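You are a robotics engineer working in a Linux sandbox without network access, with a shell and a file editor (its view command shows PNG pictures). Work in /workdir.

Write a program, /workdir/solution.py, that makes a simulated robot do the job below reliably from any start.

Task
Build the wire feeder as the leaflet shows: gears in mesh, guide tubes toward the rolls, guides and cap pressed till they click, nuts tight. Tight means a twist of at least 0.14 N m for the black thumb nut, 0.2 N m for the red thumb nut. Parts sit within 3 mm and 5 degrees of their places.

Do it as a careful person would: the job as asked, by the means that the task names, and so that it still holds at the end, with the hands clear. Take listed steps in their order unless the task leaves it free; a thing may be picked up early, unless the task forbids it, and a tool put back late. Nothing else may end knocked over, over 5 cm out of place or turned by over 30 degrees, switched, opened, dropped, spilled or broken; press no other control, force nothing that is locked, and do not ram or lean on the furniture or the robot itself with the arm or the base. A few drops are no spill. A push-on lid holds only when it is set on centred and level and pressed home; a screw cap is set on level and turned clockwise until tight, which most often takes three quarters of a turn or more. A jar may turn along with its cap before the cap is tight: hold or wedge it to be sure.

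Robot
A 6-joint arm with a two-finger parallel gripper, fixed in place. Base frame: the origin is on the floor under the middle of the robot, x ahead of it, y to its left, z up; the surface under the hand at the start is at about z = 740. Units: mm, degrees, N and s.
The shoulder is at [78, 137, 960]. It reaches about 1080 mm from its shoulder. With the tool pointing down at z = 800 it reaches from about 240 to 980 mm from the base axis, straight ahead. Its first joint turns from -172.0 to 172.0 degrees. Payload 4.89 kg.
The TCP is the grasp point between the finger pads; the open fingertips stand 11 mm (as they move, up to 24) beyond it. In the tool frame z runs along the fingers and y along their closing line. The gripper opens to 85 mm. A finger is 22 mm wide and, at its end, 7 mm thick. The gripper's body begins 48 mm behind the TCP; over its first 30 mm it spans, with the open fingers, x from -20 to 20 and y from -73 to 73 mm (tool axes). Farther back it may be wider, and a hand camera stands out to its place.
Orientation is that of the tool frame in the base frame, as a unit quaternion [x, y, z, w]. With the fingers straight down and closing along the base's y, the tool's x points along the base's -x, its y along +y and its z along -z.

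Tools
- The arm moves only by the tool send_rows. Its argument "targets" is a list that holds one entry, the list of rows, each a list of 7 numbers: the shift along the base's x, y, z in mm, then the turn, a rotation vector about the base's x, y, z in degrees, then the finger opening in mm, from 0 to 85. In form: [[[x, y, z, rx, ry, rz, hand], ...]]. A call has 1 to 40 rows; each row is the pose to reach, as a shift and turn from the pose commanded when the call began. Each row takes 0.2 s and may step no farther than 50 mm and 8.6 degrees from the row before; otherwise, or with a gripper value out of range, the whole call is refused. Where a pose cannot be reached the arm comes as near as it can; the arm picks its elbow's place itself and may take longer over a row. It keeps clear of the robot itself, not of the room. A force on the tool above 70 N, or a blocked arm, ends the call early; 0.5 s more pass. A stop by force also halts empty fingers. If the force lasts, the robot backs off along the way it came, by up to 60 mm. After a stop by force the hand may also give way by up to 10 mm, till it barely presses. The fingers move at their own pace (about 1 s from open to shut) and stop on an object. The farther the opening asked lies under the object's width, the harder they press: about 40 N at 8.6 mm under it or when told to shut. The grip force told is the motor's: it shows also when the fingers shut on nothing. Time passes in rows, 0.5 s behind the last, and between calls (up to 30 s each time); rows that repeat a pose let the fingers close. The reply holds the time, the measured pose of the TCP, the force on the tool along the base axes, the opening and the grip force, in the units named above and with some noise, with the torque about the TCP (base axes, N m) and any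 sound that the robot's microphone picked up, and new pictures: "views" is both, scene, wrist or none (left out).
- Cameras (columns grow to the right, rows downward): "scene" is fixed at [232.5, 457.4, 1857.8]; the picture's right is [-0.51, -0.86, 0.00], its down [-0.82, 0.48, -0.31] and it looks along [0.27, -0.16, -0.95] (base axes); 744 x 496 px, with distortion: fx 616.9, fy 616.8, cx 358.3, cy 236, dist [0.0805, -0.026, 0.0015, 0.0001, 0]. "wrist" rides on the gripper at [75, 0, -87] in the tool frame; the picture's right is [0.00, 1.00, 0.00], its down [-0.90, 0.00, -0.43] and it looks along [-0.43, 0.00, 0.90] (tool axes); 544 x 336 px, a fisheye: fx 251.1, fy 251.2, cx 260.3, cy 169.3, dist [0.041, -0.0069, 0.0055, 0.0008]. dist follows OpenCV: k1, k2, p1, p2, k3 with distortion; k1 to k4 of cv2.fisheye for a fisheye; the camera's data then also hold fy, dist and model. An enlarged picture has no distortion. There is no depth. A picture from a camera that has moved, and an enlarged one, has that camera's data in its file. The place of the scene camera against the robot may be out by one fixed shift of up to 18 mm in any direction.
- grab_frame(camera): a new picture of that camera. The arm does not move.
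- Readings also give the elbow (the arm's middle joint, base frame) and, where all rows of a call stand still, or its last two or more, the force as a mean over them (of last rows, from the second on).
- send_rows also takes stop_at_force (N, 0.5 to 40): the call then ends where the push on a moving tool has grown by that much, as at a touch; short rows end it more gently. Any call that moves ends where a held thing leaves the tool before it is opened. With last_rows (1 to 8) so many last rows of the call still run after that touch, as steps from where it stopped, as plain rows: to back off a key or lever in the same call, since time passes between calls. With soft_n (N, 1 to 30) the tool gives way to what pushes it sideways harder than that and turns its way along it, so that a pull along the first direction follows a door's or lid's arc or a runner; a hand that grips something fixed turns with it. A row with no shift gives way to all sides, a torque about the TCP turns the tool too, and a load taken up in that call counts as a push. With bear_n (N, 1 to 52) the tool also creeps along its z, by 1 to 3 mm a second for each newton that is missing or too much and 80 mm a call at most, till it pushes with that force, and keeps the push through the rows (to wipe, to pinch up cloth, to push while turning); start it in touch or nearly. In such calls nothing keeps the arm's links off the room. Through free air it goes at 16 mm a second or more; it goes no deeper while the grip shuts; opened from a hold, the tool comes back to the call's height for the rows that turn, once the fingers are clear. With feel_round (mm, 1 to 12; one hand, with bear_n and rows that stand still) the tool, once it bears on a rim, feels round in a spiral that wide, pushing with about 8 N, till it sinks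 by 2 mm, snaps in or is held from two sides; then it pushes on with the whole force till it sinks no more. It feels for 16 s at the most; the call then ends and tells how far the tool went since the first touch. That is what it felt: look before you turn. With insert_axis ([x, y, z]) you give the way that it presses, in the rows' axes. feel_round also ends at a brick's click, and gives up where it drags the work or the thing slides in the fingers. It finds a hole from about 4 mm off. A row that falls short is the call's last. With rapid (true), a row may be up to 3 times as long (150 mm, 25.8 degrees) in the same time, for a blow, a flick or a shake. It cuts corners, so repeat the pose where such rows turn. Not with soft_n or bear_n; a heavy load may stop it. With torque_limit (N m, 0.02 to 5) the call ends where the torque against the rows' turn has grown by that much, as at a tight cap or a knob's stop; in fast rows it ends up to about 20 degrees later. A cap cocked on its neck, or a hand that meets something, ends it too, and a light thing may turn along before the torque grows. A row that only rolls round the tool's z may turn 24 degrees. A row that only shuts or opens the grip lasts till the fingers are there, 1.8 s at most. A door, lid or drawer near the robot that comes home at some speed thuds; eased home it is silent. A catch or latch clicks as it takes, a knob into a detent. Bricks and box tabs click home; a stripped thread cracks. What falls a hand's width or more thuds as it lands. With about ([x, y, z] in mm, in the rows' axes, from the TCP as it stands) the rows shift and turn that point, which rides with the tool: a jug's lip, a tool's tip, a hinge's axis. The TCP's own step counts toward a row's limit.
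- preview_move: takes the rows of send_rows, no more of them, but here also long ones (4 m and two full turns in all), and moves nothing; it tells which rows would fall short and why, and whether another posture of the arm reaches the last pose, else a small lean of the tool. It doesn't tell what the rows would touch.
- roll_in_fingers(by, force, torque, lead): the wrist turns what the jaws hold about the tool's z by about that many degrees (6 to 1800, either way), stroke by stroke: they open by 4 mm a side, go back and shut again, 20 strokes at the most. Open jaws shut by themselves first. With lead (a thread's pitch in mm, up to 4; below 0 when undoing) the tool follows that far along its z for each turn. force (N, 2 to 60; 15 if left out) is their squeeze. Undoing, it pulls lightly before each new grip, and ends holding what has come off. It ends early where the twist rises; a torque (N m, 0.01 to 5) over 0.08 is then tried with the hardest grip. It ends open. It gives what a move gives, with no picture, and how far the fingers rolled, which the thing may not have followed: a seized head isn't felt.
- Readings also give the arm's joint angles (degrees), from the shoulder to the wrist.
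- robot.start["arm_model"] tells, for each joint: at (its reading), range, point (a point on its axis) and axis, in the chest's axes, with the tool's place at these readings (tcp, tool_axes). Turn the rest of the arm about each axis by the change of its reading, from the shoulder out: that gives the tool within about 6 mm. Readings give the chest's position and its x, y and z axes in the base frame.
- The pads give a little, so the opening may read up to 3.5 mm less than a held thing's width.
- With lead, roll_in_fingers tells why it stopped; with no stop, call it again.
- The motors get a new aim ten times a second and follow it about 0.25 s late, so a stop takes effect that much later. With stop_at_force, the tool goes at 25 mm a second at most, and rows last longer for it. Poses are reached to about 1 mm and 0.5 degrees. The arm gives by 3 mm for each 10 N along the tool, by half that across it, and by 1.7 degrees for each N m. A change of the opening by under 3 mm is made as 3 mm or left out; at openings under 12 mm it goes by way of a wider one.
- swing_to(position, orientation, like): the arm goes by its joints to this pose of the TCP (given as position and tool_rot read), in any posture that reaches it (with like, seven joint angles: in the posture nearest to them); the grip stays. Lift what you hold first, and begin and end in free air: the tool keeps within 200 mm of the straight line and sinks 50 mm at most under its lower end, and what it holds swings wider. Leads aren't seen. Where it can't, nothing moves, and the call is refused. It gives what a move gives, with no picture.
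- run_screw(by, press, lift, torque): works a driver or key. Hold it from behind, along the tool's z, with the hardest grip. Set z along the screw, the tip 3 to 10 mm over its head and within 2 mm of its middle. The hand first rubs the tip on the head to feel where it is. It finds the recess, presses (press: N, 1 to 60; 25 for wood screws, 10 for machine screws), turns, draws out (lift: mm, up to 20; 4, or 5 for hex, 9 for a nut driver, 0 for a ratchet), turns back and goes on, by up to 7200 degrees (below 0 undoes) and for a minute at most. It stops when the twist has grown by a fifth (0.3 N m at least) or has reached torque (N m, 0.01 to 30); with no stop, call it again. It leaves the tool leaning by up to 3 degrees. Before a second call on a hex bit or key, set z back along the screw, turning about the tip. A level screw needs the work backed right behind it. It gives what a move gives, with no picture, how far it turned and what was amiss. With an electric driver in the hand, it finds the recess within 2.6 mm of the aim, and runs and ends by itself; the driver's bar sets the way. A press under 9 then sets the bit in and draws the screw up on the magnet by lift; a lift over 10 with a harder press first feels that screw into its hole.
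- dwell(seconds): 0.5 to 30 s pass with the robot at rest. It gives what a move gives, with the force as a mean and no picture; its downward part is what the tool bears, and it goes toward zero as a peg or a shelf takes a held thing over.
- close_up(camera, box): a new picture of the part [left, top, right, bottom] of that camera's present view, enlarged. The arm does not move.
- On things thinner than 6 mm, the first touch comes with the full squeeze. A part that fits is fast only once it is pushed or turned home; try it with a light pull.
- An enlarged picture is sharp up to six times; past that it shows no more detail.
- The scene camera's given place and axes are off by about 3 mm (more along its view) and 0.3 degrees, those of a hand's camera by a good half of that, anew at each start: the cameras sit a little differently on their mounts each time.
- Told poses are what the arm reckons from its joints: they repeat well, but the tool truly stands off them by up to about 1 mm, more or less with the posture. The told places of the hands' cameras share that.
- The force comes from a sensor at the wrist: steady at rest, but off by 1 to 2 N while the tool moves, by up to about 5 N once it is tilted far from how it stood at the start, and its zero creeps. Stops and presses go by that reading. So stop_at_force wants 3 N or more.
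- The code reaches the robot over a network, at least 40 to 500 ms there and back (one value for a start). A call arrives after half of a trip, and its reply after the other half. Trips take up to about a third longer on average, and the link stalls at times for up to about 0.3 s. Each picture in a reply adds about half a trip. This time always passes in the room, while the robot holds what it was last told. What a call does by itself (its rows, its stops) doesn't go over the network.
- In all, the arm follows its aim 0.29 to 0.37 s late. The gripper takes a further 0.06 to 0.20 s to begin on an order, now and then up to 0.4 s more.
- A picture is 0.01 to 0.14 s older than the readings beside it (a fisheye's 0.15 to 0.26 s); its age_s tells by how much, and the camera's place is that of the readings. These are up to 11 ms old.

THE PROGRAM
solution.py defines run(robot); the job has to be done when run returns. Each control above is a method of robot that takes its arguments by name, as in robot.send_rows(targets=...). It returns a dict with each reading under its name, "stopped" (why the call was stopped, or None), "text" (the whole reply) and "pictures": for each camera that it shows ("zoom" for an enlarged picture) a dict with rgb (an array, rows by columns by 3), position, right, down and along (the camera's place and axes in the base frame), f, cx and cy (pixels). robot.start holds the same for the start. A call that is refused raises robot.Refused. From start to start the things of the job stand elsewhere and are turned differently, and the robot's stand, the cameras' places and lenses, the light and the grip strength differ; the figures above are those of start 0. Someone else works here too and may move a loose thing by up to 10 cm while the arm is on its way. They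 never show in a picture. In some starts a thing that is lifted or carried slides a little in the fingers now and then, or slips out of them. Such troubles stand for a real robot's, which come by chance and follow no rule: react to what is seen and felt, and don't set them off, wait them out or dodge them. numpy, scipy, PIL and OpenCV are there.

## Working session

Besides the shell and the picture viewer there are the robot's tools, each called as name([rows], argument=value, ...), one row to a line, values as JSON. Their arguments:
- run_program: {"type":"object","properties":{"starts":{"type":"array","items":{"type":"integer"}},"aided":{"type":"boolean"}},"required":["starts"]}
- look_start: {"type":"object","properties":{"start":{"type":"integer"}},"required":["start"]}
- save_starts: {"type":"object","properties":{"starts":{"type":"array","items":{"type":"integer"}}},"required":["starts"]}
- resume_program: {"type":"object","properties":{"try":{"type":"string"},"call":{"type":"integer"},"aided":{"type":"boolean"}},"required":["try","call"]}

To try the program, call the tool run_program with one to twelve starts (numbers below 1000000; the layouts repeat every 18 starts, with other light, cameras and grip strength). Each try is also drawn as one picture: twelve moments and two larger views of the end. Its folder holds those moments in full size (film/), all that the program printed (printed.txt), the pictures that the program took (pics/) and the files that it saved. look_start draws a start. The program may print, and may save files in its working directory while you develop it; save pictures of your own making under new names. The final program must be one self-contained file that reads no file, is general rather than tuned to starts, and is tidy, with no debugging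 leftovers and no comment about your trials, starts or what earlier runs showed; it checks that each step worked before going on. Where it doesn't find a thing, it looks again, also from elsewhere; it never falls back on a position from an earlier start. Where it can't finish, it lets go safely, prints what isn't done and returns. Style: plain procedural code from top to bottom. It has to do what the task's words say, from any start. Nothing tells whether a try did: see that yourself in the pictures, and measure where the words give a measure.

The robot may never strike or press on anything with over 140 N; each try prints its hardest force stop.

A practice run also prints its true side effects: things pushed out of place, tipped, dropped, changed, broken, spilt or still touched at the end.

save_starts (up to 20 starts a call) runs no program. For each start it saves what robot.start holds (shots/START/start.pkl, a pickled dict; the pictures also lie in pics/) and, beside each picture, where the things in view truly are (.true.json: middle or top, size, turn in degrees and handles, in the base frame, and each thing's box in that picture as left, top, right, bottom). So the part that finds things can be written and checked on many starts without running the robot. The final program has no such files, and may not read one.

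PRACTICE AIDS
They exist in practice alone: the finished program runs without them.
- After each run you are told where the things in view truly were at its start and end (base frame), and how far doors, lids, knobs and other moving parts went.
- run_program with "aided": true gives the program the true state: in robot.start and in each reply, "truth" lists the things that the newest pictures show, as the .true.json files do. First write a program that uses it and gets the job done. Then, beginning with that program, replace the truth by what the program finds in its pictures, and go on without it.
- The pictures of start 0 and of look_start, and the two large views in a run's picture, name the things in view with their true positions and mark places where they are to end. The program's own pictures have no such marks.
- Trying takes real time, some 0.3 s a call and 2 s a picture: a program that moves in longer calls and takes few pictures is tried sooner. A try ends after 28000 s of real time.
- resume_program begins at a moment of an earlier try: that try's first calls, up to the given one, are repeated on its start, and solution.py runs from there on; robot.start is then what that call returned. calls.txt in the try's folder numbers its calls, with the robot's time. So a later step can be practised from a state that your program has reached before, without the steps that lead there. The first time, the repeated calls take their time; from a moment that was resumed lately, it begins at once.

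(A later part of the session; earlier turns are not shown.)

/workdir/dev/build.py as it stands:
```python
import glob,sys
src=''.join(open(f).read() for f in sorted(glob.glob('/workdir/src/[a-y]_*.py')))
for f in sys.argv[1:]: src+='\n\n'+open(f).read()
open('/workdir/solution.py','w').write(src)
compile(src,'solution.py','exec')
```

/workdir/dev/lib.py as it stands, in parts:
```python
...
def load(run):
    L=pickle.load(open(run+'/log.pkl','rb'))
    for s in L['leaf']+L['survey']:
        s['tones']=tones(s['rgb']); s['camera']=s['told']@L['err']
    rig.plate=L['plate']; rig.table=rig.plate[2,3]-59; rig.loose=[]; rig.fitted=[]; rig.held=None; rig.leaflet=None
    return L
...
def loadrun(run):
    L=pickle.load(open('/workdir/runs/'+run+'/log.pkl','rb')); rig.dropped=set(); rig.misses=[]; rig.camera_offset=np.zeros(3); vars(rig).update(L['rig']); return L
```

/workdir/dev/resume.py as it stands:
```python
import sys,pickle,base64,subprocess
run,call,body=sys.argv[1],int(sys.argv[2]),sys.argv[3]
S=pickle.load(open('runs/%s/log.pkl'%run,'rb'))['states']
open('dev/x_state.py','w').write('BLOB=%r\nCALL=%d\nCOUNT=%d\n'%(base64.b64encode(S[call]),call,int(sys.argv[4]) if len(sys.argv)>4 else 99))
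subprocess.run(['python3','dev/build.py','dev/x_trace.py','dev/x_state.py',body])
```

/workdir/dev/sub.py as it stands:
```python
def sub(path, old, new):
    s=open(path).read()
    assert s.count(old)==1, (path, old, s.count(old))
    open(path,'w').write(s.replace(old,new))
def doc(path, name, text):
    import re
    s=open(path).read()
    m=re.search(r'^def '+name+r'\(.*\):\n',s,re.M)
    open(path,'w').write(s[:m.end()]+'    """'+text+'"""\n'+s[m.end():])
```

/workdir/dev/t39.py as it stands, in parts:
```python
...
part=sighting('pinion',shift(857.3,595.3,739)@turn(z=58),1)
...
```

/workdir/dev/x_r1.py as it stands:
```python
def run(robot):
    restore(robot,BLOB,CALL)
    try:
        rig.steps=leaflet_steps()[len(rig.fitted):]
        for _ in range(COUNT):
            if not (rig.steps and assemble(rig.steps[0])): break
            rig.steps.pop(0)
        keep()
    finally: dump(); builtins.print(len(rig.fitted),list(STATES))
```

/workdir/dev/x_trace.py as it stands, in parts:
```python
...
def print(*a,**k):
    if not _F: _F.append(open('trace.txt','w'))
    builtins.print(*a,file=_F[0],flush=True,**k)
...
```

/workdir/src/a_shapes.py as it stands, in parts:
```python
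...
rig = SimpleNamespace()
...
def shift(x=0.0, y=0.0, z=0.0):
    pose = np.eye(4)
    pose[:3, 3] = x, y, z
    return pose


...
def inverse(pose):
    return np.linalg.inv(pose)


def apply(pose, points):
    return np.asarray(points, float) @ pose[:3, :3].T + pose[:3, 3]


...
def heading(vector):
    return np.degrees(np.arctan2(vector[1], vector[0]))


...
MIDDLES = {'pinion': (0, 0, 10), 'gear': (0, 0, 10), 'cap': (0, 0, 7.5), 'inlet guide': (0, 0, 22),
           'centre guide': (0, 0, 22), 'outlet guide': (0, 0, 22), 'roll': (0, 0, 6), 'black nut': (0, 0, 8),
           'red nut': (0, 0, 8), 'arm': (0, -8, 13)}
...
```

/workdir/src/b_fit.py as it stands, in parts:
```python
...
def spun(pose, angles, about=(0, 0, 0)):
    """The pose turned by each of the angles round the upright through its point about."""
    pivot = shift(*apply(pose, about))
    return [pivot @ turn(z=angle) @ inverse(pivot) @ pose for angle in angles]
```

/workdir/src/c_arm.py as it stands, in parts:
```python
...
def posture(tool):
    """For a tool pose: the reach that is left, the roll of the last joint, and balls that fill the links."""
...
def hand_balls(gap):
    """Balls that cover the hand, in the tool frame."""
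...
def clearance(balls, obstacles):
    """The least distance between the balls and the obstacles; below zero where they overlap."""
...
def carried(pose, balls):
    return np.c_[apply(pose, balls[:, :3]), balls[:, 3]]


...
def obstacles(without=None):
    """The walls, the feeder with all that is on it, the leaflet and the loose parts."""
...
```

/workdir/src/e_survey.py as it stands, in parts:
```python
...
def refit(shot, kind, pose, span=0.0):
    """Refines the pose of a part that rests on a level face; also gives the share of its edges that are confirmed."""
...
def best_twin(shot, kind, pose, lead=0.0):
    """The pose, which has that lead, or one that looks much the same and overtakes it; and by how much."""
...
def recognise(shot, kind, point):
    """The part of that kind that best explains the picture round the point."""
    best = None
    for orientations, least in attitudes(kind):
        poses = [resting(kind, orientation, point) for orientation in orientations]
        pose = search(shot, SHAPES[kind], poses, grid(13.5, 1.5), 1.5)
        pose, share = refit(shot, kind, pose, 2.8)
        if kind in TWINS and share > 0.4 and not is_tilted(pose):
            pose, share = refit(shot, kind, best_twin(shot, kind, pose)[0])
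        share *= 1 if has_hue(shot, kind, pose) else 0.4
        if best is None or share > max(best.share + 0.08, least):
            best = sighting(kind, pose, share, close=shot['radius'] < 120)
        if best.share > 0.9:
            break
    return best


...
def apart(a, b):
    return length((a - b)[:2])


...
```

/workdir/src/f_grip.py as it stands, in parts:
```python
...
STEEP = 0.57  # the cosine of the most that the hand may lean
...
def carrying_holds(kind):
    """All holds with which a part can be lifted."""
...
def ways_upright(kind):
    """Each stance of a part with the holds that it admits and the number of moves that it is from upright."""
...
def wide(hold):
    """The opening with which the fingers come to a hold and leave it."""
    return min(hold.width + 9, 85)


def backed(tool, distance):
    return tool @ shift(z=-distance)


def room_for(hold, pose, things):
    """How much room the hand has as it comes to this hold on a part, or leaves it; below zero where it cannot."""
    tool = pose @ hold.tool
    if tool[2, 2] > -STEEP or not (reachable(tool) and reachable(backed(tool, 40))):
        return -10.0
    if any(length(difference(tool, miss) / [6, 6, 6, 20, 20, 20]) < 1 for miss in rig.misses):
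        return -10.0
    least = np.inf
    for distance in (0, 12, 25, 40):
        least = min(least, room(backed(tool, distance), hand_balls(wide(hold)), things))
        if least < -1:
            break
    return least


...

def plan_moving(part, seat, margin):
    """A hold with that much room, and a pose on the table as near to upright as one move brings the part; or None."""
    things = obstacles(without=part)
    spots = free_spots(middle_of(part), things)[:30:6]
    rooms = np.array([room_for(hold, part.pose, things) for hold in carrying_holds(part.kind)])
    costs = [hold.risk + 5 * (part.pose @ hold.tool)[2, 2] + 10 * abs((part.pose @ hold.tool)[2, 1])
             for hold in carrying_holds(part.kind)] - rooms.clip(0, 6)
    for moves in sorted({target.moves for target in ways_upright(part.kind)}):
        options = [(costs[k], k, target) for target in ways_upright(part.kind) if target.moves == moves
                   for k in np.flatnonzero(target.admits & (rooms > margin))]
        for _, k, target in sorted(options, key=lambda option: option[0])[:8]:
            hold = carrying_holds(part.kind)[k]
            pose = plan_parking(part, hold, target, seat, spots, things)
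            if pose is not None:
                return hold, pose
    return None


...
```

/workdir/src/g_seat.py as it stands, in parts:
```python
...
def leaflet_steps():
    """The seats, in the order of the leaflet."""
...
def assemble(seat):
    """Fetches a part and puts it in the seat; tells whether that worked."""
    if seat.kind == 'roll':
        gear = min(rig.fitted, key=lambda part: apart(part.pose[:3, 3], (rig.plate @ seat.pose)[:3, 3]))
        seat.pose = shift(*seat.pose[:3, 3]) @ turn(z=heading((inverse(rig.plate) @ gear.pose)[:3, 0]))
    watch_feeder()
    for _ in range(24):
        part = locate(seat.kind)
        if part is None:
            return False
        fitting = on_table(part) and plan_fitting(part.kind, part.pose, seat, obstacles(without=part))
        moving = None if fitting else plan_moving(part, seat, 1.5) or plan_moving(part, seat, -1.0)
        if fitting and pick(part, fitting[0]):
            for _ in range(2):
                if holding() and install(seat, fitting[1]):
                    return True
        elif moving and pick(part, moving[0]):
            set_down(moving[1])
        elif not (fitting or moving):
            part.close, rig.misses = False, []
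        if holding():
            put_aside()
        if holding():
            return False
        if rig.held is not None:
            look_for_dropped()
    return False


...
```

View /workdir/pics/v.png

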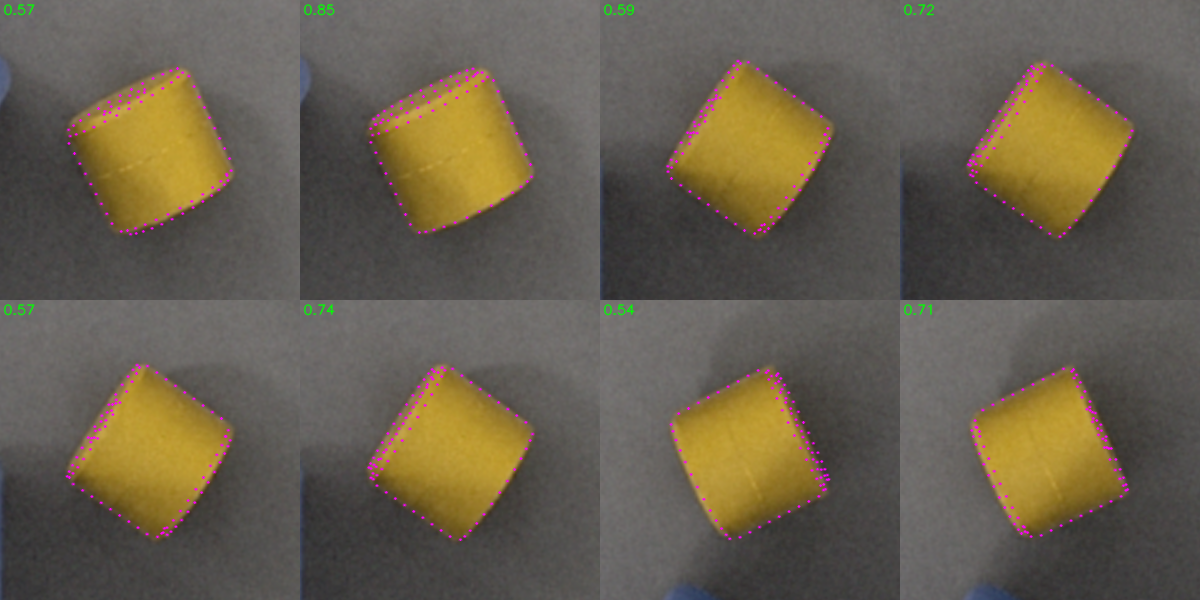

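```bash
cd /workdir && python3 - <<'E'
import sys; sys.path.insert(0,'dev')
from sub import sub
sub('src/e_survey.py',"""            pose, share = refit(shot, kind, best_twin(shot, kind, pose)[0])
        share *=""","""            pose, share = refit(shot, kind, best_twin(shot, kind, pose)[0])
        elif kind == 'cap' and abs(pose[2, 2]) < 0.1:
            both_ways = [refit(shot, kind, way, 2.8) for way in spun(pose, (0, 180), MIDDLES[kind])]
            pose, share = max(both_ways, key=lambda way: way[1])
        share *=""")
E
cat dev/t39.py; ls runs/044_start108 runs/044_start108/film | head -40; python3 dev/t39.py
```

```text
from lib import *
L=loadrun('044_start108'); st=pickle.loads(L['states'][sorted(L['states'])[1]]); vars(rig).update(st)
part=sighting('pinion',shift(857.3,595.3,739)@turn(z=58),1)
rig.loose=[p for p in rig.loose if p.kind!='pinion' and apart(middle_of(p),middle_of(part))>70]
things=obstacles()
R=[]
for h in carrying_holds('pinion'):
    t=part.pose@h.tool
    if t[2,2]>-STEEP: continue
    reach,roll,_,links=posture(t)
    if abs(roll)>168: continue
    hand=min(clearance(carried(backed(t,d),hand_balls(wide(h))),things) for d in (0,12,25,40))
    lk=np.min([[clearance(b[None],things) for b in posture(backed(t,d))[3]] for d in (0,12,25,40)],0)
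    R.append((min(hand,lk.min(),reach-8,posture(backed(t,40))[0]-8),reach,posture(backed(t,40))[0],hand,lk.min(),lk.argmin(),np.degrees(np.arccos(-t[2,2])),heading(-t[:3,2]),h.width))
for r in sorted({tuple(np.round(r,0)) for r in R if r[-1]==16 and 145<r[-2]<170 and r[-3]>40},reverse=True): print(np.array(r))
rig.loose.append(part); rig.held=None; rig.misses=[]
r=plan_moving(part,leaflet_steps()[0],1.5) or plan_moving(part,leaflet_steps()[0],-1); print(r and (r[0].width,r[0].risk,r[1][:3,3]))
if r: rig.opening=wide(r[0]); rig.gap=rig.opening; print(route(rig.aim,backed(part.pose@r[0].tool,40)) is not None)
rig.opening=85.; rig.gap=85.
for p in list(viewpoints(middle_of(part),210))[:4]:
    e=(p@rig.mount)[:3,3]; print(apply(inverse(rig.leaflet),e),unhidden(middle_of(part)+grid(20,5),e,moved(LEAFLET,rig.leaflet)['solids'],0).mean())
runs/044_start108:
calls.txt
film
film.png
log.pkl
pics
printed.txt
solution.py
trace.txt

runs/044_start108/film:
00_0s.png
01_23s.png
02_49s.png
03_99s.png
04_133s.png
05_175s.png
06_212s.png
07_275s.png
08_365s.png
09_467s.png
10_549s.png
11_684s.png
[ -3.  13.  31.  -3.   2.   7.  54. 163.  16.]
[ -5.  14.  29.  -5.  27.   7.  45. 163.  16.]
[ -7.  13.  28.  -7.  30.   7.  45. 163.  16.]
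[ -7.   1.  16.   3.  -4.  10.  54. 158.  16.]
[ -7.   1.  16.  -5.  -4.  10.  54. 158.  16.]
[ -7.   1.  14.  -1.  18.  10.  45. 158.  16.]
[-10.  25.  45. -10.  -7.   7.  54. 168.  16.]
[-13.  23.  41. -13.  25.   7.  45. 168.  16.]
[-19. -11.   1.  10.  -9.  10.  54. 153.  16.]
[-19. -11.   1. -16.  -9.  10.  54. 153.  16.]
[-19. -11.  -1.   5.  11.  10.  45. 153.  16.]
[-31. -23. -16.  14.  15.  10.  45. 148.  16.]
[-31. -23. -16.  -1.  15.  10.  45. 148.  16.]
[-31. -23. -17.  12.  18.  10.  45. 148.  16.]
[-31. -23. -17.   4.  18.  10.  45. 148.  16.]
[-32. -24. -16.  16.   0.  10.  54. 148.  16.]
[-32. -24. -16. -18.   0.  10.  54. 148.  16.]
None
[-269.15   33.68  201.35] 1.0
[-255.05   21.8   197.33] 1.0
[-287.41   38.35  200.24] 1.0
[-231.4   -19.93  171.09] 1.0
```

```bash
cd /workdir && python3 - <<'E'
import sys; sys.path.insert(0,'dev')
from sub import sub
sub('src/f_grip.py','''def plan_moving(part, seat, margin):
    """A hold with that much room, and a pose on the table as near to upright as one move brings the part; or None."""''','''def plan_moving(part, seat):
    """A hold, roomy if possible, and a pose on the table as near to upright as one move brings the part; or None."""''')
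sub('src/f_grip.py','''    for moves in sorted({target.moves for target in ways_upright(part.kind)}):
        options''','''    distances = sorted({target.moves for target in ways_upright(part.kind)})
    for margin, moves in [(margin, moves) for margin in (1.5, -1, -4) for moves in distances]:
        options''')
sub('src/f_grip.py','''        if least < -1:
''','''        if least < -4:
''')
sub('src/g_seat.py','plan_moving(part, seat, 1.5) or plan_moving(part, seat, -1.0)','plan_moving(part, seat)')
sub('dev/t39.py','plan_moving(part,leaflet_steps()[0],1.5) or plan_moving(part,leaflet_steps()[0],-1)','plan_moving(part,leaflet_steps()[0])')
E
grep -n plan_moving dev/*.py; python3 dev/t39.py | tail -7; cat dev/t26.py; cat dev/x_trace.py
```

```text
dev/t26.py:19:            m=plan_moving(part,seat,1.5); n+=1
dev/t33.py:4:hold,pose=plan_moving(part,rig.steps[0],1.5)
dev/t39.py:17:r=plan_moving(part,leaflet_steps()[0]); print(r and (r[0].width,r[0].risk,r[1][:3,3]))
dev/x_r2.py:5:        part=locate(seat.kind); hold,pose=plan_moving(part,seat)
dev/x_trace.py:60:for n in 'find_feeder find_leaflet calibrate survey inspect search_feeder any_pose look_round locate plan_moving pick set_down put_aside look_for_dropped ease_in press_from_above tighten install assemble'.split(): _trace(n,n in('locate','inspect'))
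[-32. -24. -16. -18.   0.  10.  54. 148.  16.]
(16, 8.1, array([514.22, 595.04, 739.03]))
True
[-269.15   33.68  201.35] 1.0
[-255.05   21.8   197.33] 1.0
[-287.41   38.35  200.24] 1.0
[-231.4   -19.93  171.09] 1.0
from lib import *
RUNS=['028_start0','023_start1','025_start20','028_start21','025_start4','025_start23','028_start6','025_start7','028_start8','028_start9','028_start28','028_start11','028_start12','028_start13','028_start14','022_start15','028_start16','028_start17']
rng=np.random.default_rng(int(sys.argv[1])); span=float(sys.argv[2])
for run in RUNS[int(sys.argv[3])::2]:
    L=loadrun(run); rig.misses=[]; rig.held=None; rig.fitted=[]; rig.plate=rig.bench.copy(); rig.gap=rig.opening=85
    rig.loose=[SimpleNamespace(kind=k,pose=resting(k,T),share=1,close=True) for k,T in truth(int(run.split('start')[1]))]
    out=[]; t=time.time()
    for seat in leaflet_steps():
        C=[p for p in rig.loose if p.kind==seat.kind]
        if not C: out.append('?'); continue
        part=C[0]
        for _ in range(50 if span else 0):
            a=rng.uniform(0,6.3); q=spun(shift(span*np.cos(a),span*np.sin(a))@part.pose,[rng.uniform(-40,40)],MIDDLES[part.kind])[0]
            loc=apply(inverse(rig.bench),q[:3,3])
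            if clearance(carried(q,part_balls(part.kind)),obstacles(part))>12 and loc[1]>-290: part.pose=q; break
        where=np.round(apply(inverse(rig.bench),middle_of(part))[:2]).astype(int).tolist(); n=0
        if next(viewpoints(middle_of(part),210),None) is None: out.append('NOVIEW%s'%where)
        while not (f:=plan_fitting(part.kind,part.pose,seat,obstacles(part))) and n<4:
            m=plan_moving(part,seat,1.5); n+=1
            if m is None: n=9; break
            part.pose=m[1]
        out.append(str(n) if n<=2 else '[%s %s %d]'%(seat.kind,where,n))
        rig.loose=[p for p in rig.loose if p is not part]; rig.fitted.append(SimpleNamespace(kind=seat.kind,pose=rig.plate@(f[1] if f else seat.pose)))
    V=[len(list(viewpoints(apply(rig.bench,[x,y,-50]),400))) for x, y in ((0, -170), (-380, -170), (-380, 150), (0, 150), (380, 150), (380, -170))]
    print(run,''.join(out),V,'%.0fs'%(time.time()-t),flush=True)
import pickle,time,functools
LOG=[]; DEPTH=[0]
import builtins
_F=[]
def print(*a,**k):
    if not _F: _F.append(open('trace.txt','w'))
    builtins.print(*a,file=_F[0],flush=True,**k)
def _r(v):
    if isinstance(v,np.ndarray):
        if v.shape==(4,4): return 'P(%s|%s)'%(' '.join('%.1f'%a for a in v[:3,3]),' '.join('%.1f'%a for a in rotvec(v)))
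        return '['+' '.join('%.1f'%a for a in v.ravel()[:6])+']'
    if isinstance(v,SimpleNamespace): return '<'+' '.join('%s=%s'%(k,_r(a)) for k,a in vars(v).items() if k not in('tool','period','entry','hold'))+'>'
    if isinstance(v,(float,np.floating)): return '%.2f'%v
    if isinstance(v,dict): return 'dict'
    if isinstance(v,(list,tuple)): return '('+','.join(_r(a) for a in v[:3])+')'
    return str(v)
def _trace(name,args=True):
    f=globals()[name]
    def g(*a,**k):
        DEPTH[0]+=1; t=time.process_time()
        try: r=f(*a,**k)
        finally: DEPTH[0]-=1
        dt=time.process_time()-t
        print('#%d t%.0f'%(CALLS[0],rig.reply['t'])+' '*DEPTH[0],name,_r(a) if args else '','->',_r(r),'cpu%.0f'%dt if dt>3 else '')
        return r
    globals()[name]=g
CALLS=[0]
class _Robot:
    def __init__(s,robot): s.r=robot; s.start=robot.start; s.Refused=robot.Refused
    def __getattr__(s,n):
        f=getattr(s.r,n)
        def g(**k):
            CALLS[0]+=1; r=f(**k)
            o={a:b for a,b in k.items() if a not in('targets',)}
            if n!='close_up' and ((o and list(o)!=['stop_at_force'] and o!={'torque_limit':0.08}) or r.get('stopped') or 'heard' in r['text'] or 'sound' in r['text'].lower() or 'short' in r['text']):
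                extra=[l for l in r['text'].split('\n') if l.split(':')[0] not in('t','position','tool_rot','contact_force','moment','finger_gap','grip_force','joint angles','elbow','chest position','chest axes') and not l.startswith('joints allow')]
                extra=[l.split(';')[0].replace('the force on the tool changed by as much as was asked','force') for l in extra]
                loc=apply(inverse(rig.plate),r['position']) if rig.plate is not None else np.array(r['position'])
                print('   #%d'%CALLS[0],n,o,_r(loc),'F',r['contact_force'],'M',r['moment'],'gap',r['finger_gap'],'|',' / '.join(extra)[:400])
            return r
        return g
_snap=snapshot
def snapshot(target,radius):
    s=_snap(target,radius); d={k:v for k,v in s.items() if k not in('tones','rgb')}
    d.update(jpg=cv2.imencode('.png',s['rgb'])[1],call=CALLS[0],fits=[],gap=rig.gap); LOG.append(d); s['log']=d
    return s
_fit=fit
def fit(shots,shape,pose,*a,**k):
    r=_fit(shots,shape,pose,*a,**k)
    for shot in shots:
      if 'log' in shot: shot['log']['fits'].append(([n for n,v in SHAPES.items() if v is shape]+['other'],pose,r[0],r[1]))
    return r
_mg=measure_grip
def measure_grip():
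    g=rig.held.grip.copy(); r=_mg(); m=MIDDLES[rig.held.kind]
    print('    grip change',_r(apply(rig.held.grip,m)-apply(g,m)),_r(rotvec(rig.held.grip@inverse(g))),'shares',' '.join('%.2f'%f[3] for f in LOG[-1]['fits']),'gap',rig.gap,'N',rig.reply['grip_force'],'' if r else 'BAD'); return r
_cs=check_seat
def check_seat(shot,kind,goal):
    r=_cs(shot,kind,goal); print('    seat',kind,_r(inverse(rig.plate@goal)@r.pose),'share %.2f'%r.share); return r
for n in 'find_feeder find_leaflet calibrate survey inspect search_feeder any_pose look_round locate plan_moving pick set_down put_aside look_for_dropped ease_in press_from_above tighten install assemble'.split(): _trace(n,n in('locate','inspect'))
def dump(**k):
    st={a:b for a,b in vars(rig).items() if a not in('robot','reply','far_shots','lens','watched')}
    pickle.dump(dict(log=LOG,rig=st,states=STATES,studies=STUDIES,**k),open('log.pkl','wb'))

STATES={}
def keep():
    st={a:b for a,b in vars(rig).items() if a not in('robot','reply','far_shots','lens','watched')}
    st['lens']={a:b for a,b in rig.lens.items() if a!='rgb'}
    STATES[CALLS[0]]=pickle.dumps(st)
def restore(robot,blob,call):
    import base64
    rig.dropped=set(); rig.misses=[]; rig.camera_offset=np.zeros(3); vars(rig).update(pickle.loads(base64.b64decode(blob))); rig.lens['rgb']=np.zeros((336,544,3),np.uint8)
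    rig.robot=_Robot(robot); CALLS[0]=call; note(robot.start); print('resume offset',_r(inverse(rig.aim)@rig.tool)); rig.aim=rig.tool.copy()
_tr=travel
def travel(goal):
    a=rig.aim.copy(); c=CALLS[0]; r=_tr(goal)
    if not r: print('    TRAVEL FAILED',CALLS[0]-c,'calls; from',_r(a),'to',_r(goal),'at',_r(rig.tool),'reach %.0f roll %.0f'%posture(goal)[:2], rig.reply['text'].split('\n')[-1][:150])
    return r

_fp=follow_plate
def follow_plate(shot):
    p=rig.plate.copy(); r=_fp(shot); print('    plate',_r(inverse(p)@rig.plate),'share %.2f'%LOG[-1]['fits'][-1][3]); return r

_lo=locate
def locate(kind):
    keep(); return _lo(kind)
_ap=any_pose
def any_pose(shots,kind,point):
    r=_ap(shots,kind,point); STUDIES.append((kind,point,[s['log']['call'] for s in shots],r,list(rig.fitted),list(rig.loose),rig.plate)); return r
STUDIES=[]

_lg=let_go
def let_go(*a):
    e=inverse(rig.plate)@rig.tool@rig.held.grip
    if abs(e[0,3])<100 and abs(e[1,3])<78: print('    at let-go',rig.held.kind,_r(e),'F',rig.reply['contact_force'])
    return _lg(*a)
_ca=calibrate
def calibrate():
    r=_ca(); print('calib',_r(rig.plate),_r(rig.mount_error),_r(rig.camera_offset),_r(rig.mount)); return r
```

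```bash
cd /workdir && sed -i 's/plan_moving(part,seat,1.5)/plan_moving(part,seat)/' dev/t26.py && python3 -c "
import pickle
print(sorted(pickle.load(open('runs/044_start108/log.pkl','rb'))['states'])[:4])" && python3 dev/resume.py 044_start108 49 dev/x_r1.py 1 && nproc
```

```text
[33, 49, 55]
2
```

resume_program(try="044_start108", call=49)

```text
start 108: the program ran to its end; ended at 252 s after 40 calls; force stops 0; side effects: none; picture: runs/045_start108/film.png
truly, at the start (base frame, mm): black pinion middle [804.0, 604.0, 750.0], turned 52.0 degrees; cream gear middle [620.0, 616.0, 750.0], turned -106.0 degrees; steel feed roll middle [608.0, -204.0, 746.0], turned -121.0 degrees; green pressure arm middle [421.0, 332.0, 753.0], turned 131.0 degrees; cream gear middle [738.0, 672.0, 750.0], turned 175.0 degrees; steel feed roll middle [709.0, 233.0, 746.0], turned 50.0 degrees; green pressure arm middle [461.0, -26.0, 753.0], turned -45.0 degrees; black thumb nut middle [615.0, 40.0, 748.0], turned 142.0 degrees; red thumb nut middle [536.0, 123.0, 748.0], turned 148.0 degrees; black thumb nut middle [541.0, -76.0, 748.0], turned 150.0 degrees; red thumb nut middle [420.0, 86.0, 748.0], turned 170.0 degrees; white inlet guide middle [433.0, 441.0, 749.0], turned 125.0 degrees; blue centre guide middle [459.0, 692.0, 749.0], turned -159.0 degrees; brass outlet guide middle [596.0, 489.0, 749.0], turned 119.0 degrees; yellow shaft cap middle [521.0, 460.0, 747.0], turned -13.0 degrees; wire feeder body middle [575.0, 292.0, 783.0], turned -90.0 degrees
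truly, at the end (base frame, mm): black pinion middle [530.0, 315.0, 810.0], turned 0.0 degrees; cream gear middle [620.0, 616.0, 750.0], turned -106.0 degrees; steel feed roll middle [608.0, -204.0, 746.0], turned -121.0 degrees; green pressure arm middle [421.0, 332.0, 753.0], turned 131.0 degrees; cream gear middle [738.0, 672.0, 750.0], turned 175.0 degrees; steel feed roll middle [709.0, 233.0, 746.0], turned 50.0 degrees; green pressure arm middle [461.0, -26.0, 753.0], turned -45.0 degrees; black thumb nut middle [615.0, 40.0, 748.0], turned 142.0 degrees; red thumb nut middle [536.0, 123.0, 748.0], turned 148.0 degrees; red thumb nut middle [420.0, 86.0, 748.0], turned 170.0 degrees; white inlet guide middle [433.0, 441.0, 749.0], turned 125.0 degrees; blue centre guide middle [459.0, 692.0, 749.0], turned -159.0 degrees; brass outlet guide middle [596.0, 489.0, 749.0], turned 119.0 degrees; yellow shaft cap middle [521.0, 460.0, 747.0], turned -13.0 degrees; wire feeder body middle [574.0, 292.0, 783.0], turned -90.0 degrees; leaflet middle [866.0, 346.0, 873.0], turned -85.0 degrees
1 [51, 57, 59, 61, 63, 76, 89]
```

```bash
cd /workdir && cut -c1-200 runs/045_start108/trace.txt | head -40; grep -n "#15[0-9]\|#14[0-9]" runs/044_start115/trace.txt | cut -c1-200 | head; python3 dev/resume.py 044_start115 153 dev/x_r1.py 1
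```

```text
resume offset P(-0.1 -0.1 -0.2|0.1 -0.2 0.1)
    plate P(-0.1 0.0 -0.0|0.0 -0.0 -0.0) share 0.93
#53 t168   inspect (<kind=pinion pose=P(803.7 603.8 739.0|0.0 0.0 51.9) share=0.73 close=False lead=0.15>) -> None 
#57 t180   look_round  -> None cpu7
#57 t180  locate (pinion) -> <kind=pinion pose=P(857.4 595.1 739.0|0.0 0.0 58.1) share=0.74 close=True lead=0.15> cpu9
#57 t180  plan_moving  -> (<width=16 risk=8.10>,P(514.2 595.0 739.0|0.0 0.0 80.0)) 
    TRAVEL FAILED 0 calls; from P(729.2 566.1 973.5|-145.8 69.4 -12.2) to P(811.2 609.1 795.8|152.2 -22.7 77.6) at P(729.4 566.2 973.5|-146.3 69.5 -12.2) reach 31 roll -137 chest axes: [[1.0, 0.0, 0.0
#57 t180  pick  -> False cpu3
#59 t190   inspect (<kind=pinion pose=P(857.4 595.1 739.0|0.0 0.0 58.1) share=0.74 close=False lead=0.15>) -> None 
#59 t190  locate (pinion) -> <kind=pinion pose=P(857.6 594.9 739.0|0.0 0.0 58.2) share=0.72 close=True lead=0.15> 
#59 t190  plan_moving  -> None 
#61 t194   inspect (<kind=pinion pose=P(857.6 594.9 739.0|0.0 0.0 58.2) share=0.72 close=False lead=0.15>) -> None 
#61 t194  locate (pinion) -> <kind=pinion pose=P(857.5 594.9 739.0|0.0 0.0 58.2) share=0.69 close=True lead=0.15> 
#61 t194  plan_moving  -> None 
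#63 t197   inspect (<kind=pinion pose=P(857.5 594.9 739.0|0.0 0.0 58.2) share=0.69 close=False lead=0.15>) -> None 
#63 t197  locate (pinion) -> <kind=pinion pose=P(857.6 595.0 739.0|0.0 0.0 58.2) share=0.70 close=True lead=0.15> 
#63 t197  plan_moving  -> None 
#65 t201   inspect (<kind=pinion pose=P(857.6 595.0 739.0|0.0 0.0 58.2) share=0.70 close=False lead=0.15>) -> None 
#65 t201  locate (pinion) -> <kind=pinion pose=P(857.5 594.9 739.0|0.0 0.0 58.1) share=0.76 close=True lead=0.15> 
#65 t201  plan_moving  -> (<width=16 risk=8.10>,P(674.2 495.1 739.0|0.0 0.0 40.0)) 
#70 t213  pick  -> True 
    grip change [0.0 0.1 1.4] [-0.0 -0.0 -0.4] shares 0.91 0.91 0.92 gap 16.0 N 41.1 
   #74 send_rows {'stop_at_force': 4.0} [-190.2 86.0 -25.9] F [-5.3, 2.2, 2.4] M [-0.09, -0.26, 0.08] gap 16.0 | stopped in row 9: force
#76 t226  set_down  -> True 
#76 t226  locate (pinion) -> <kind=pinion pose=P(674.2 495.1 739.0|0.0 0.0 40.0) share=1.00 close=True lead=0.15> 
#81 t238  pick  -> True 
    plate P(0.3 -0.2 0.0|-0.0 0.0 0.1) share 0.89
    grip change [-0.0 -0.8 -0.0] [-0.0 0.0 0.3] shares 0.99 0.99 0.98 gap 16.0 N 40.7 
   #86 send_rows {'stop_at_force': 5.0} [-0.3 -43.6 36.4] F [-0.3, 0.2, 0.9] M [-0.04, -0.04, -0.01] gap 16.0 | stopped in row 13: force
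#86 t248   ease_in  -> True 
    at let-go pinion P(-0.1 -43.9 1.8|-0.3 0.1 89.8) F [-0.3, 0.2, 0.9]
    seat pinion P(-0.1 0.1 0.4|-0.0 0.0 -0.2) share 0.86
#89 t251  install  -> True 
#89 t251 assemble  -> True cpu20
75:#144 t353   look_round  -> None cpu19
76:#153 t380    any_pose  -> None cpu10
77:#153 t380   search_feeder  -> None cpu11
78:#153 t380  look_for_dropped  -> None cpu30
79:#155 t393   inspect (<kind=cap pose=P(642.8 379.0 749.0|-46.0 81.2 46.0) share=0.79 close=False lead=0.15>) -> None 
80:#159 t410   look_round  -> None cpu18
```

resume_program(try="044_start115", call=153)

```text
start 115: the program ran to its end; ended at 487 s after 49 calls; force stops 0; side effects: none; picture: runs/046_start115/film.png
truly, at the start (base frame, mm): black pinion middle [506.0, 486.0, 750.0], turned -139.0 degrees; cream gear middle [702.0, 767.0, 750.0], turned 27.0 degrees; steel feed roll middle [593.0, -35.0, 746.0], turned -29.0 degrees; green pressure arm middle [705.0, -44.0, 753.0], turned 15.0 degrees; cream gear middle [814.0, 533.0, 750.0], turned -115.0 degrees; steel feed roll middle [802.0, -76.0, 746.0], turned -81.0 degrees; green pressure arm middle [734.0, 53.0, 753.0], turned 164.0 degrees; black thumb nut middle [904.0, -16.0, 748.0], turned 111.0 degrees; red thumb nut middle [803.0, 33.0, 748.0], turned -6.0 degrees; black thumb nut middle [534.0, 231.0, 748.0], turned -161.0 degrees; red thumb nut middle [935.0, 50.0, 748.0], turned -15.0 degrees; white inlet guide middle [606.0, 402.0, 749.0], turned -97.0 degrees; blue centre guide middle [559.0, 304.0, 749.0], turned -57.0 degrees; brass outlet guide middle [737.0, 510.0, 749.0], turned -122.0 degrees; yellow shaft cap middle [646.0, 559.0, 747.0], turned 137.0 degrees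; wire feeder body middle [725.0, 242.0, 783.0], turned -90.0 degrees
truly, at the end (base frame, mm): black pinion middle [680.0, 265.0, 810.0], turned 180.0 degrees; cream gear middle [693.0, 235.0, 810.0], turned -44.0 degrees; steel feed roll middle [593.0, -35.0, 746.0], turned -29.0 degrees; green pressure arm middle [705.0, -44.0, 753.0], turned 15.0 degrees; cream gear middle [693.0, 295.0, 810.0], turned -118.0 degrees; steel feed roll middle [802.0, -76.0, 746.0], turned -81.0 degrees; green pressure arm middle [734.0, 53.0, 753.0], turned 164.0 degrees; black thumb nut middle [904.0, -16.0, 748.0], turned 111.0 degrees; red thumb nut middle [803.0, 33.0, 748.0], turned -6.0 degrees; black thumb nut middle [534.0, 231.0, 748.0], turned -161.0 degrees; red thumb nut middle [935.0, 50.0, 748.0], turned -15.0 degrees; white inlet guide middle [606.0, 402.0, 749.0], turned -97.0 degrees; blue centre guide middle [559.0, 304.0, 749.0], turned -57.0 degrees; brass outlet guide middle [737.0, 510.0, 749.0], turned -122.0 degrees; yellow shaft cap middle [681.0, 265.0, 827.0], turned 177.0 degrees; wire feeder body middle [725.0, 242.0, 783.0], turned -90.0 degrees
4 [155, 176, 187, 202]
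```

```bash
cd /workdir && cut -c1-190 runs/046_start115/trace.txt | head -40; (timeout 500 python3 dev/t26.py 7 90 0 & timeout 500 python3 dev/t26.py 7 90 1; wait)
```

```text
resume offset P(-0.0 0.1 -0.0|-0.1 -0.0 -0.0)
    plate P(0.2 -0.2 0.0|-0.0 0.0 0.0) share 0.96
#165 t406    any_pose  -> <kind=cap pose=P(649.9 391.0 749.9|91.1 55.0 -94.9) share=0.88 close=True lead=0.15> cpu5
#165 t406   inspect (<kind=cap pose=P(642.8 379.0 749.0|-46.0 81.2 46.0) share=0.79 close=False lead=0.15>) -> None cpu8
#165 t406  locate (cap) -> <kind=cap pose=P(649.9 391.0 749.9|91.1 55.0 -94.9) share=0.88 close=True lead=0.15> cpu8
#165 t406  plan_moving  -> (<width=15.00 risk=9.00>,P(626.1 512.4 749.0|76.6 64.3 -76.6)) 
#170 t422  pick  -> True 
    grip change [-0.0 -0.3 0.1] [-0.0 -0.0 0.0] shares 0.97 0.97 1.00 gap 15.3 N 33.9 
   #174 send_rows {'stop_at_force': 4.0} [-243.1 -116.3 -31.9] F [0.5, -0.1, 0.6] M [0.0, 0.03, -0.03] gap 15.3 | stopped in row 8: force
#176 t432  set_down  -> True 
#176 t432  locate (cap) -> <kind=cap pose=P(626.1 512.4 749.0|76.6 64.3 -76.6) share=1.00 close=True lead=0.15> 
#176 t432  plan_moving  -> (<width=18 risk=10.29>,P(624.8 505.0 740.0|0.0 0.0 -40.0)) 
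#181 t446  pick  -> True 
    grip change [-0.0 0.1 -0.5] [-0.0 -0.0 0.0] shares 0.90 0.90 0.86 gap 18.0 N 33.6 
   #185 send_rows {'stop_at_force': 4.0} [-250.0 -111.3 -33.5] F [0.2, -0.7, 0.4] M [0.08, 0.04, -0.02] gap 18.0 | stopped in row 8: force
#187 t458  set_down  -> True 
#187 t458  locate (cap) -> <kind=cap pose=P(624.8 505.0 740.0|0.0 0.0 -40.0) share=1.00 close=True lead=0.15> 
#193 t472  pick  -> True 
    plate P(0.1 0.0 0.0|0.0 -0.0 -0.0) share 1.00
    grip change [0.0 -0.1 0.1] [0.0 0.0 0.0] shares 0.96 0.96 0.94 gap 17.7 N 33.7 
   #198 send_rows {'stop_at_force': 5.0} [-0.5 -43.5 50.6] F [-0.9, 0.0, 1.2] M [-0.01, -0.09, 0.01] gap 17.7 | stopped in row 6: force
#198 t479   ease_in  -> True 
   #199 send_rows {'bear_n': 26} [-0.8 -43.9 38.4] F [-3.5, 1.8, 20.7] M [-0.04, 0.13, -0.02] gap 17.7 | mean force: [-4.18, 0.33, 19.23] / heard: snap
    at let-go cap P(-0.7 -43.9 10.7|0.3 -0.1 30.1) F [-3.5, 1.8, 20.7]
    seat cap P(-0.1 -0.1 1.0|0.0 0.0 0.0) share 0.89
#202 t487  install  -> True 
#202 t487 assemble  -> True cpu11
023_start1 010011200010000 [74, 97, 75, 97, 98, 64] 8s
028_start0 [pinion [-292, 319] 9]01011200000101 [74, 97, 75, 97, 97, 59] 9s
025_start20 100012100000000 [74, 97, 75, 97, 97, 74] 6s
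028_start21 000122111000000 [75, 75, 81, 94, 75, 97] 9s
025_start4 000021200010010 [74, 74, 83, 97, 83, 97] 9s
025_start23 100022100010000 [74, 98, 86, 97, 97, 63] 8s
028_start6 110011200000000 [90, 86, 44, 86, 86, 75] 6s
025_start7 011012100000000 [75, 97, 55, 86, 97, 74] 7s
028_start9 000[cap [-343, 170] 9]12200000000 [75, 86, 44, 86, 97, 74] 5s
028_start8 010022201001000 [74, 97, 75, 97, 98, 64] 8s
028_start28 000012100000000 [75, 97, 75, 97, 88, 75] 5s
028_start11 000122100000000 [74, 97, 75, 97, 98, 64] 7s
028_start13 000122100000000 [74, 97, 75, 97, 97, 74] 6s
028_start12 100111100000000 [75, 97, 75, 97, 88, 75] 7s
022_start15 000022200000000 [74, 98, 86, 97, 97, 63] 6s
028_start14 001012210000010 [74, 97, 75, 97, 98, 64] 9s
028_start17 000021200000000 [62, 96, 86, 98, 97, 64] 6s
028_start16 011012100000100 [74, 98, 86, 97, 97, 63] 7s
```

```bash
cd /workdir && cat > dev/t44.py <<'E'
from lib import *
for run,kind,xy in (('028_start0','pinion',(-292,319)),('028_start9','cap',(-343,170))):
    L=loadrun(run); rig.misses=[]; rig.held=None; rig.fitted=[]; rig.plate=rig.bench.copy(); rig.gap=rig.opening=85; rig.loose=[]
    p=apply(rig.bench,[*xy,-58.3]); print(p,apart(p,rig.shoulder),apply(inverse(rig.leaflet),p))
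    pose=shift(*p); things=obstacles(); R=[]
    for h in carrying_holds(kind):
        t=pose@h.tool
        if t[2,2]>-STEEP: continue
        reach,roll,_,links=posture(t)
        if abs(roll)>168: continue
        hand=min(clearance(carried(backed(t,d),hand_balls(wide(h))),things) for d in (0,12,25,40))
        lk=min(clearance(posture(backed(t,d))[3],things) for d in (0,12,25,40))
        R.append((min(hand,lk,reach-8),reach,hand,lk,np.degrees(np.arccos(-t[2,2])),heading(-t[:3,2]),h.width))
    for r in sorted(R,reverse=True)[:4]: print(np.array(r))
E
python3 dev/t44.py
```

```text
[893.68 606.99 740.03] 1031.4067760583455 [-261.4   143.13   -0.13]
[ -5.85   2.15  -2.92   2.51  45.   175.    16.  ]
[ -5.85   2.15  -2.92   2.51  45.   175.    16.  ]
[  -7.52    0.48   -7.31    1.54   30.   -165.     16.  ]
[  -7.52    0.48   -7.31    1.54   30.   -165.     16.  ]
[894.85 657.79 740.04] 1062.9194600861856 [-290.45  -44.12    2.4 ]
[  -9.45    1.3    66.35   -9.45   45.   -165.     18.  ]
[  -9.45    1.3    66.35   -9.45   45.   -165.     18.  ]
[ -10.45   -2.07   65.93  -10.45   45.   -165.     18.  ]
[ -10.45   -2.07   65.93  -10.45   45.   -165.     18.  ]/workdir/dev/t44.py:13: RuntimeWarning: invalid value encountered in arccos
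  R.append((min(hand,lk,reach-8),reach,hand,lk,np.degrees(np.arccos(-t[2,2])),heading(-t[:3,2]),h.width))
```

```bash
cd /workdir && head -5 runs/046_start115/calls.txt; grep -c . runs/046_start115/calls.txt; grep -i -m3 "snap\|heard" runs/046_start115/calls.txt; awk 'length>120' src/*.py; cat dev/x_main.py dev/odd.sh; python3 dev/build.py dev/x_trace.py dev/x_main.py
```

```text
1 2.0 s send_rows
2 2.2 s close_up
3 4.5 s send_rows
4 4.7 s close_up
5 10.0 s send_rows
202
_run=run
def run(robot):
    try: _run(_Robot(robot))
    finally: dump(); builtins.print('fitted',len(rig.fitted),'dropped',rig.dropped)
for d in "$@"; do echo "== $d"; grep -E "leant|TRAVEL FAILED|BAD|slipped|-> False|press_from|feel_round|heard: (pop|crack|thud)|blocked|Not fitted|refused" $d/trace.txt | cut -c1-${W:-150}; done
```

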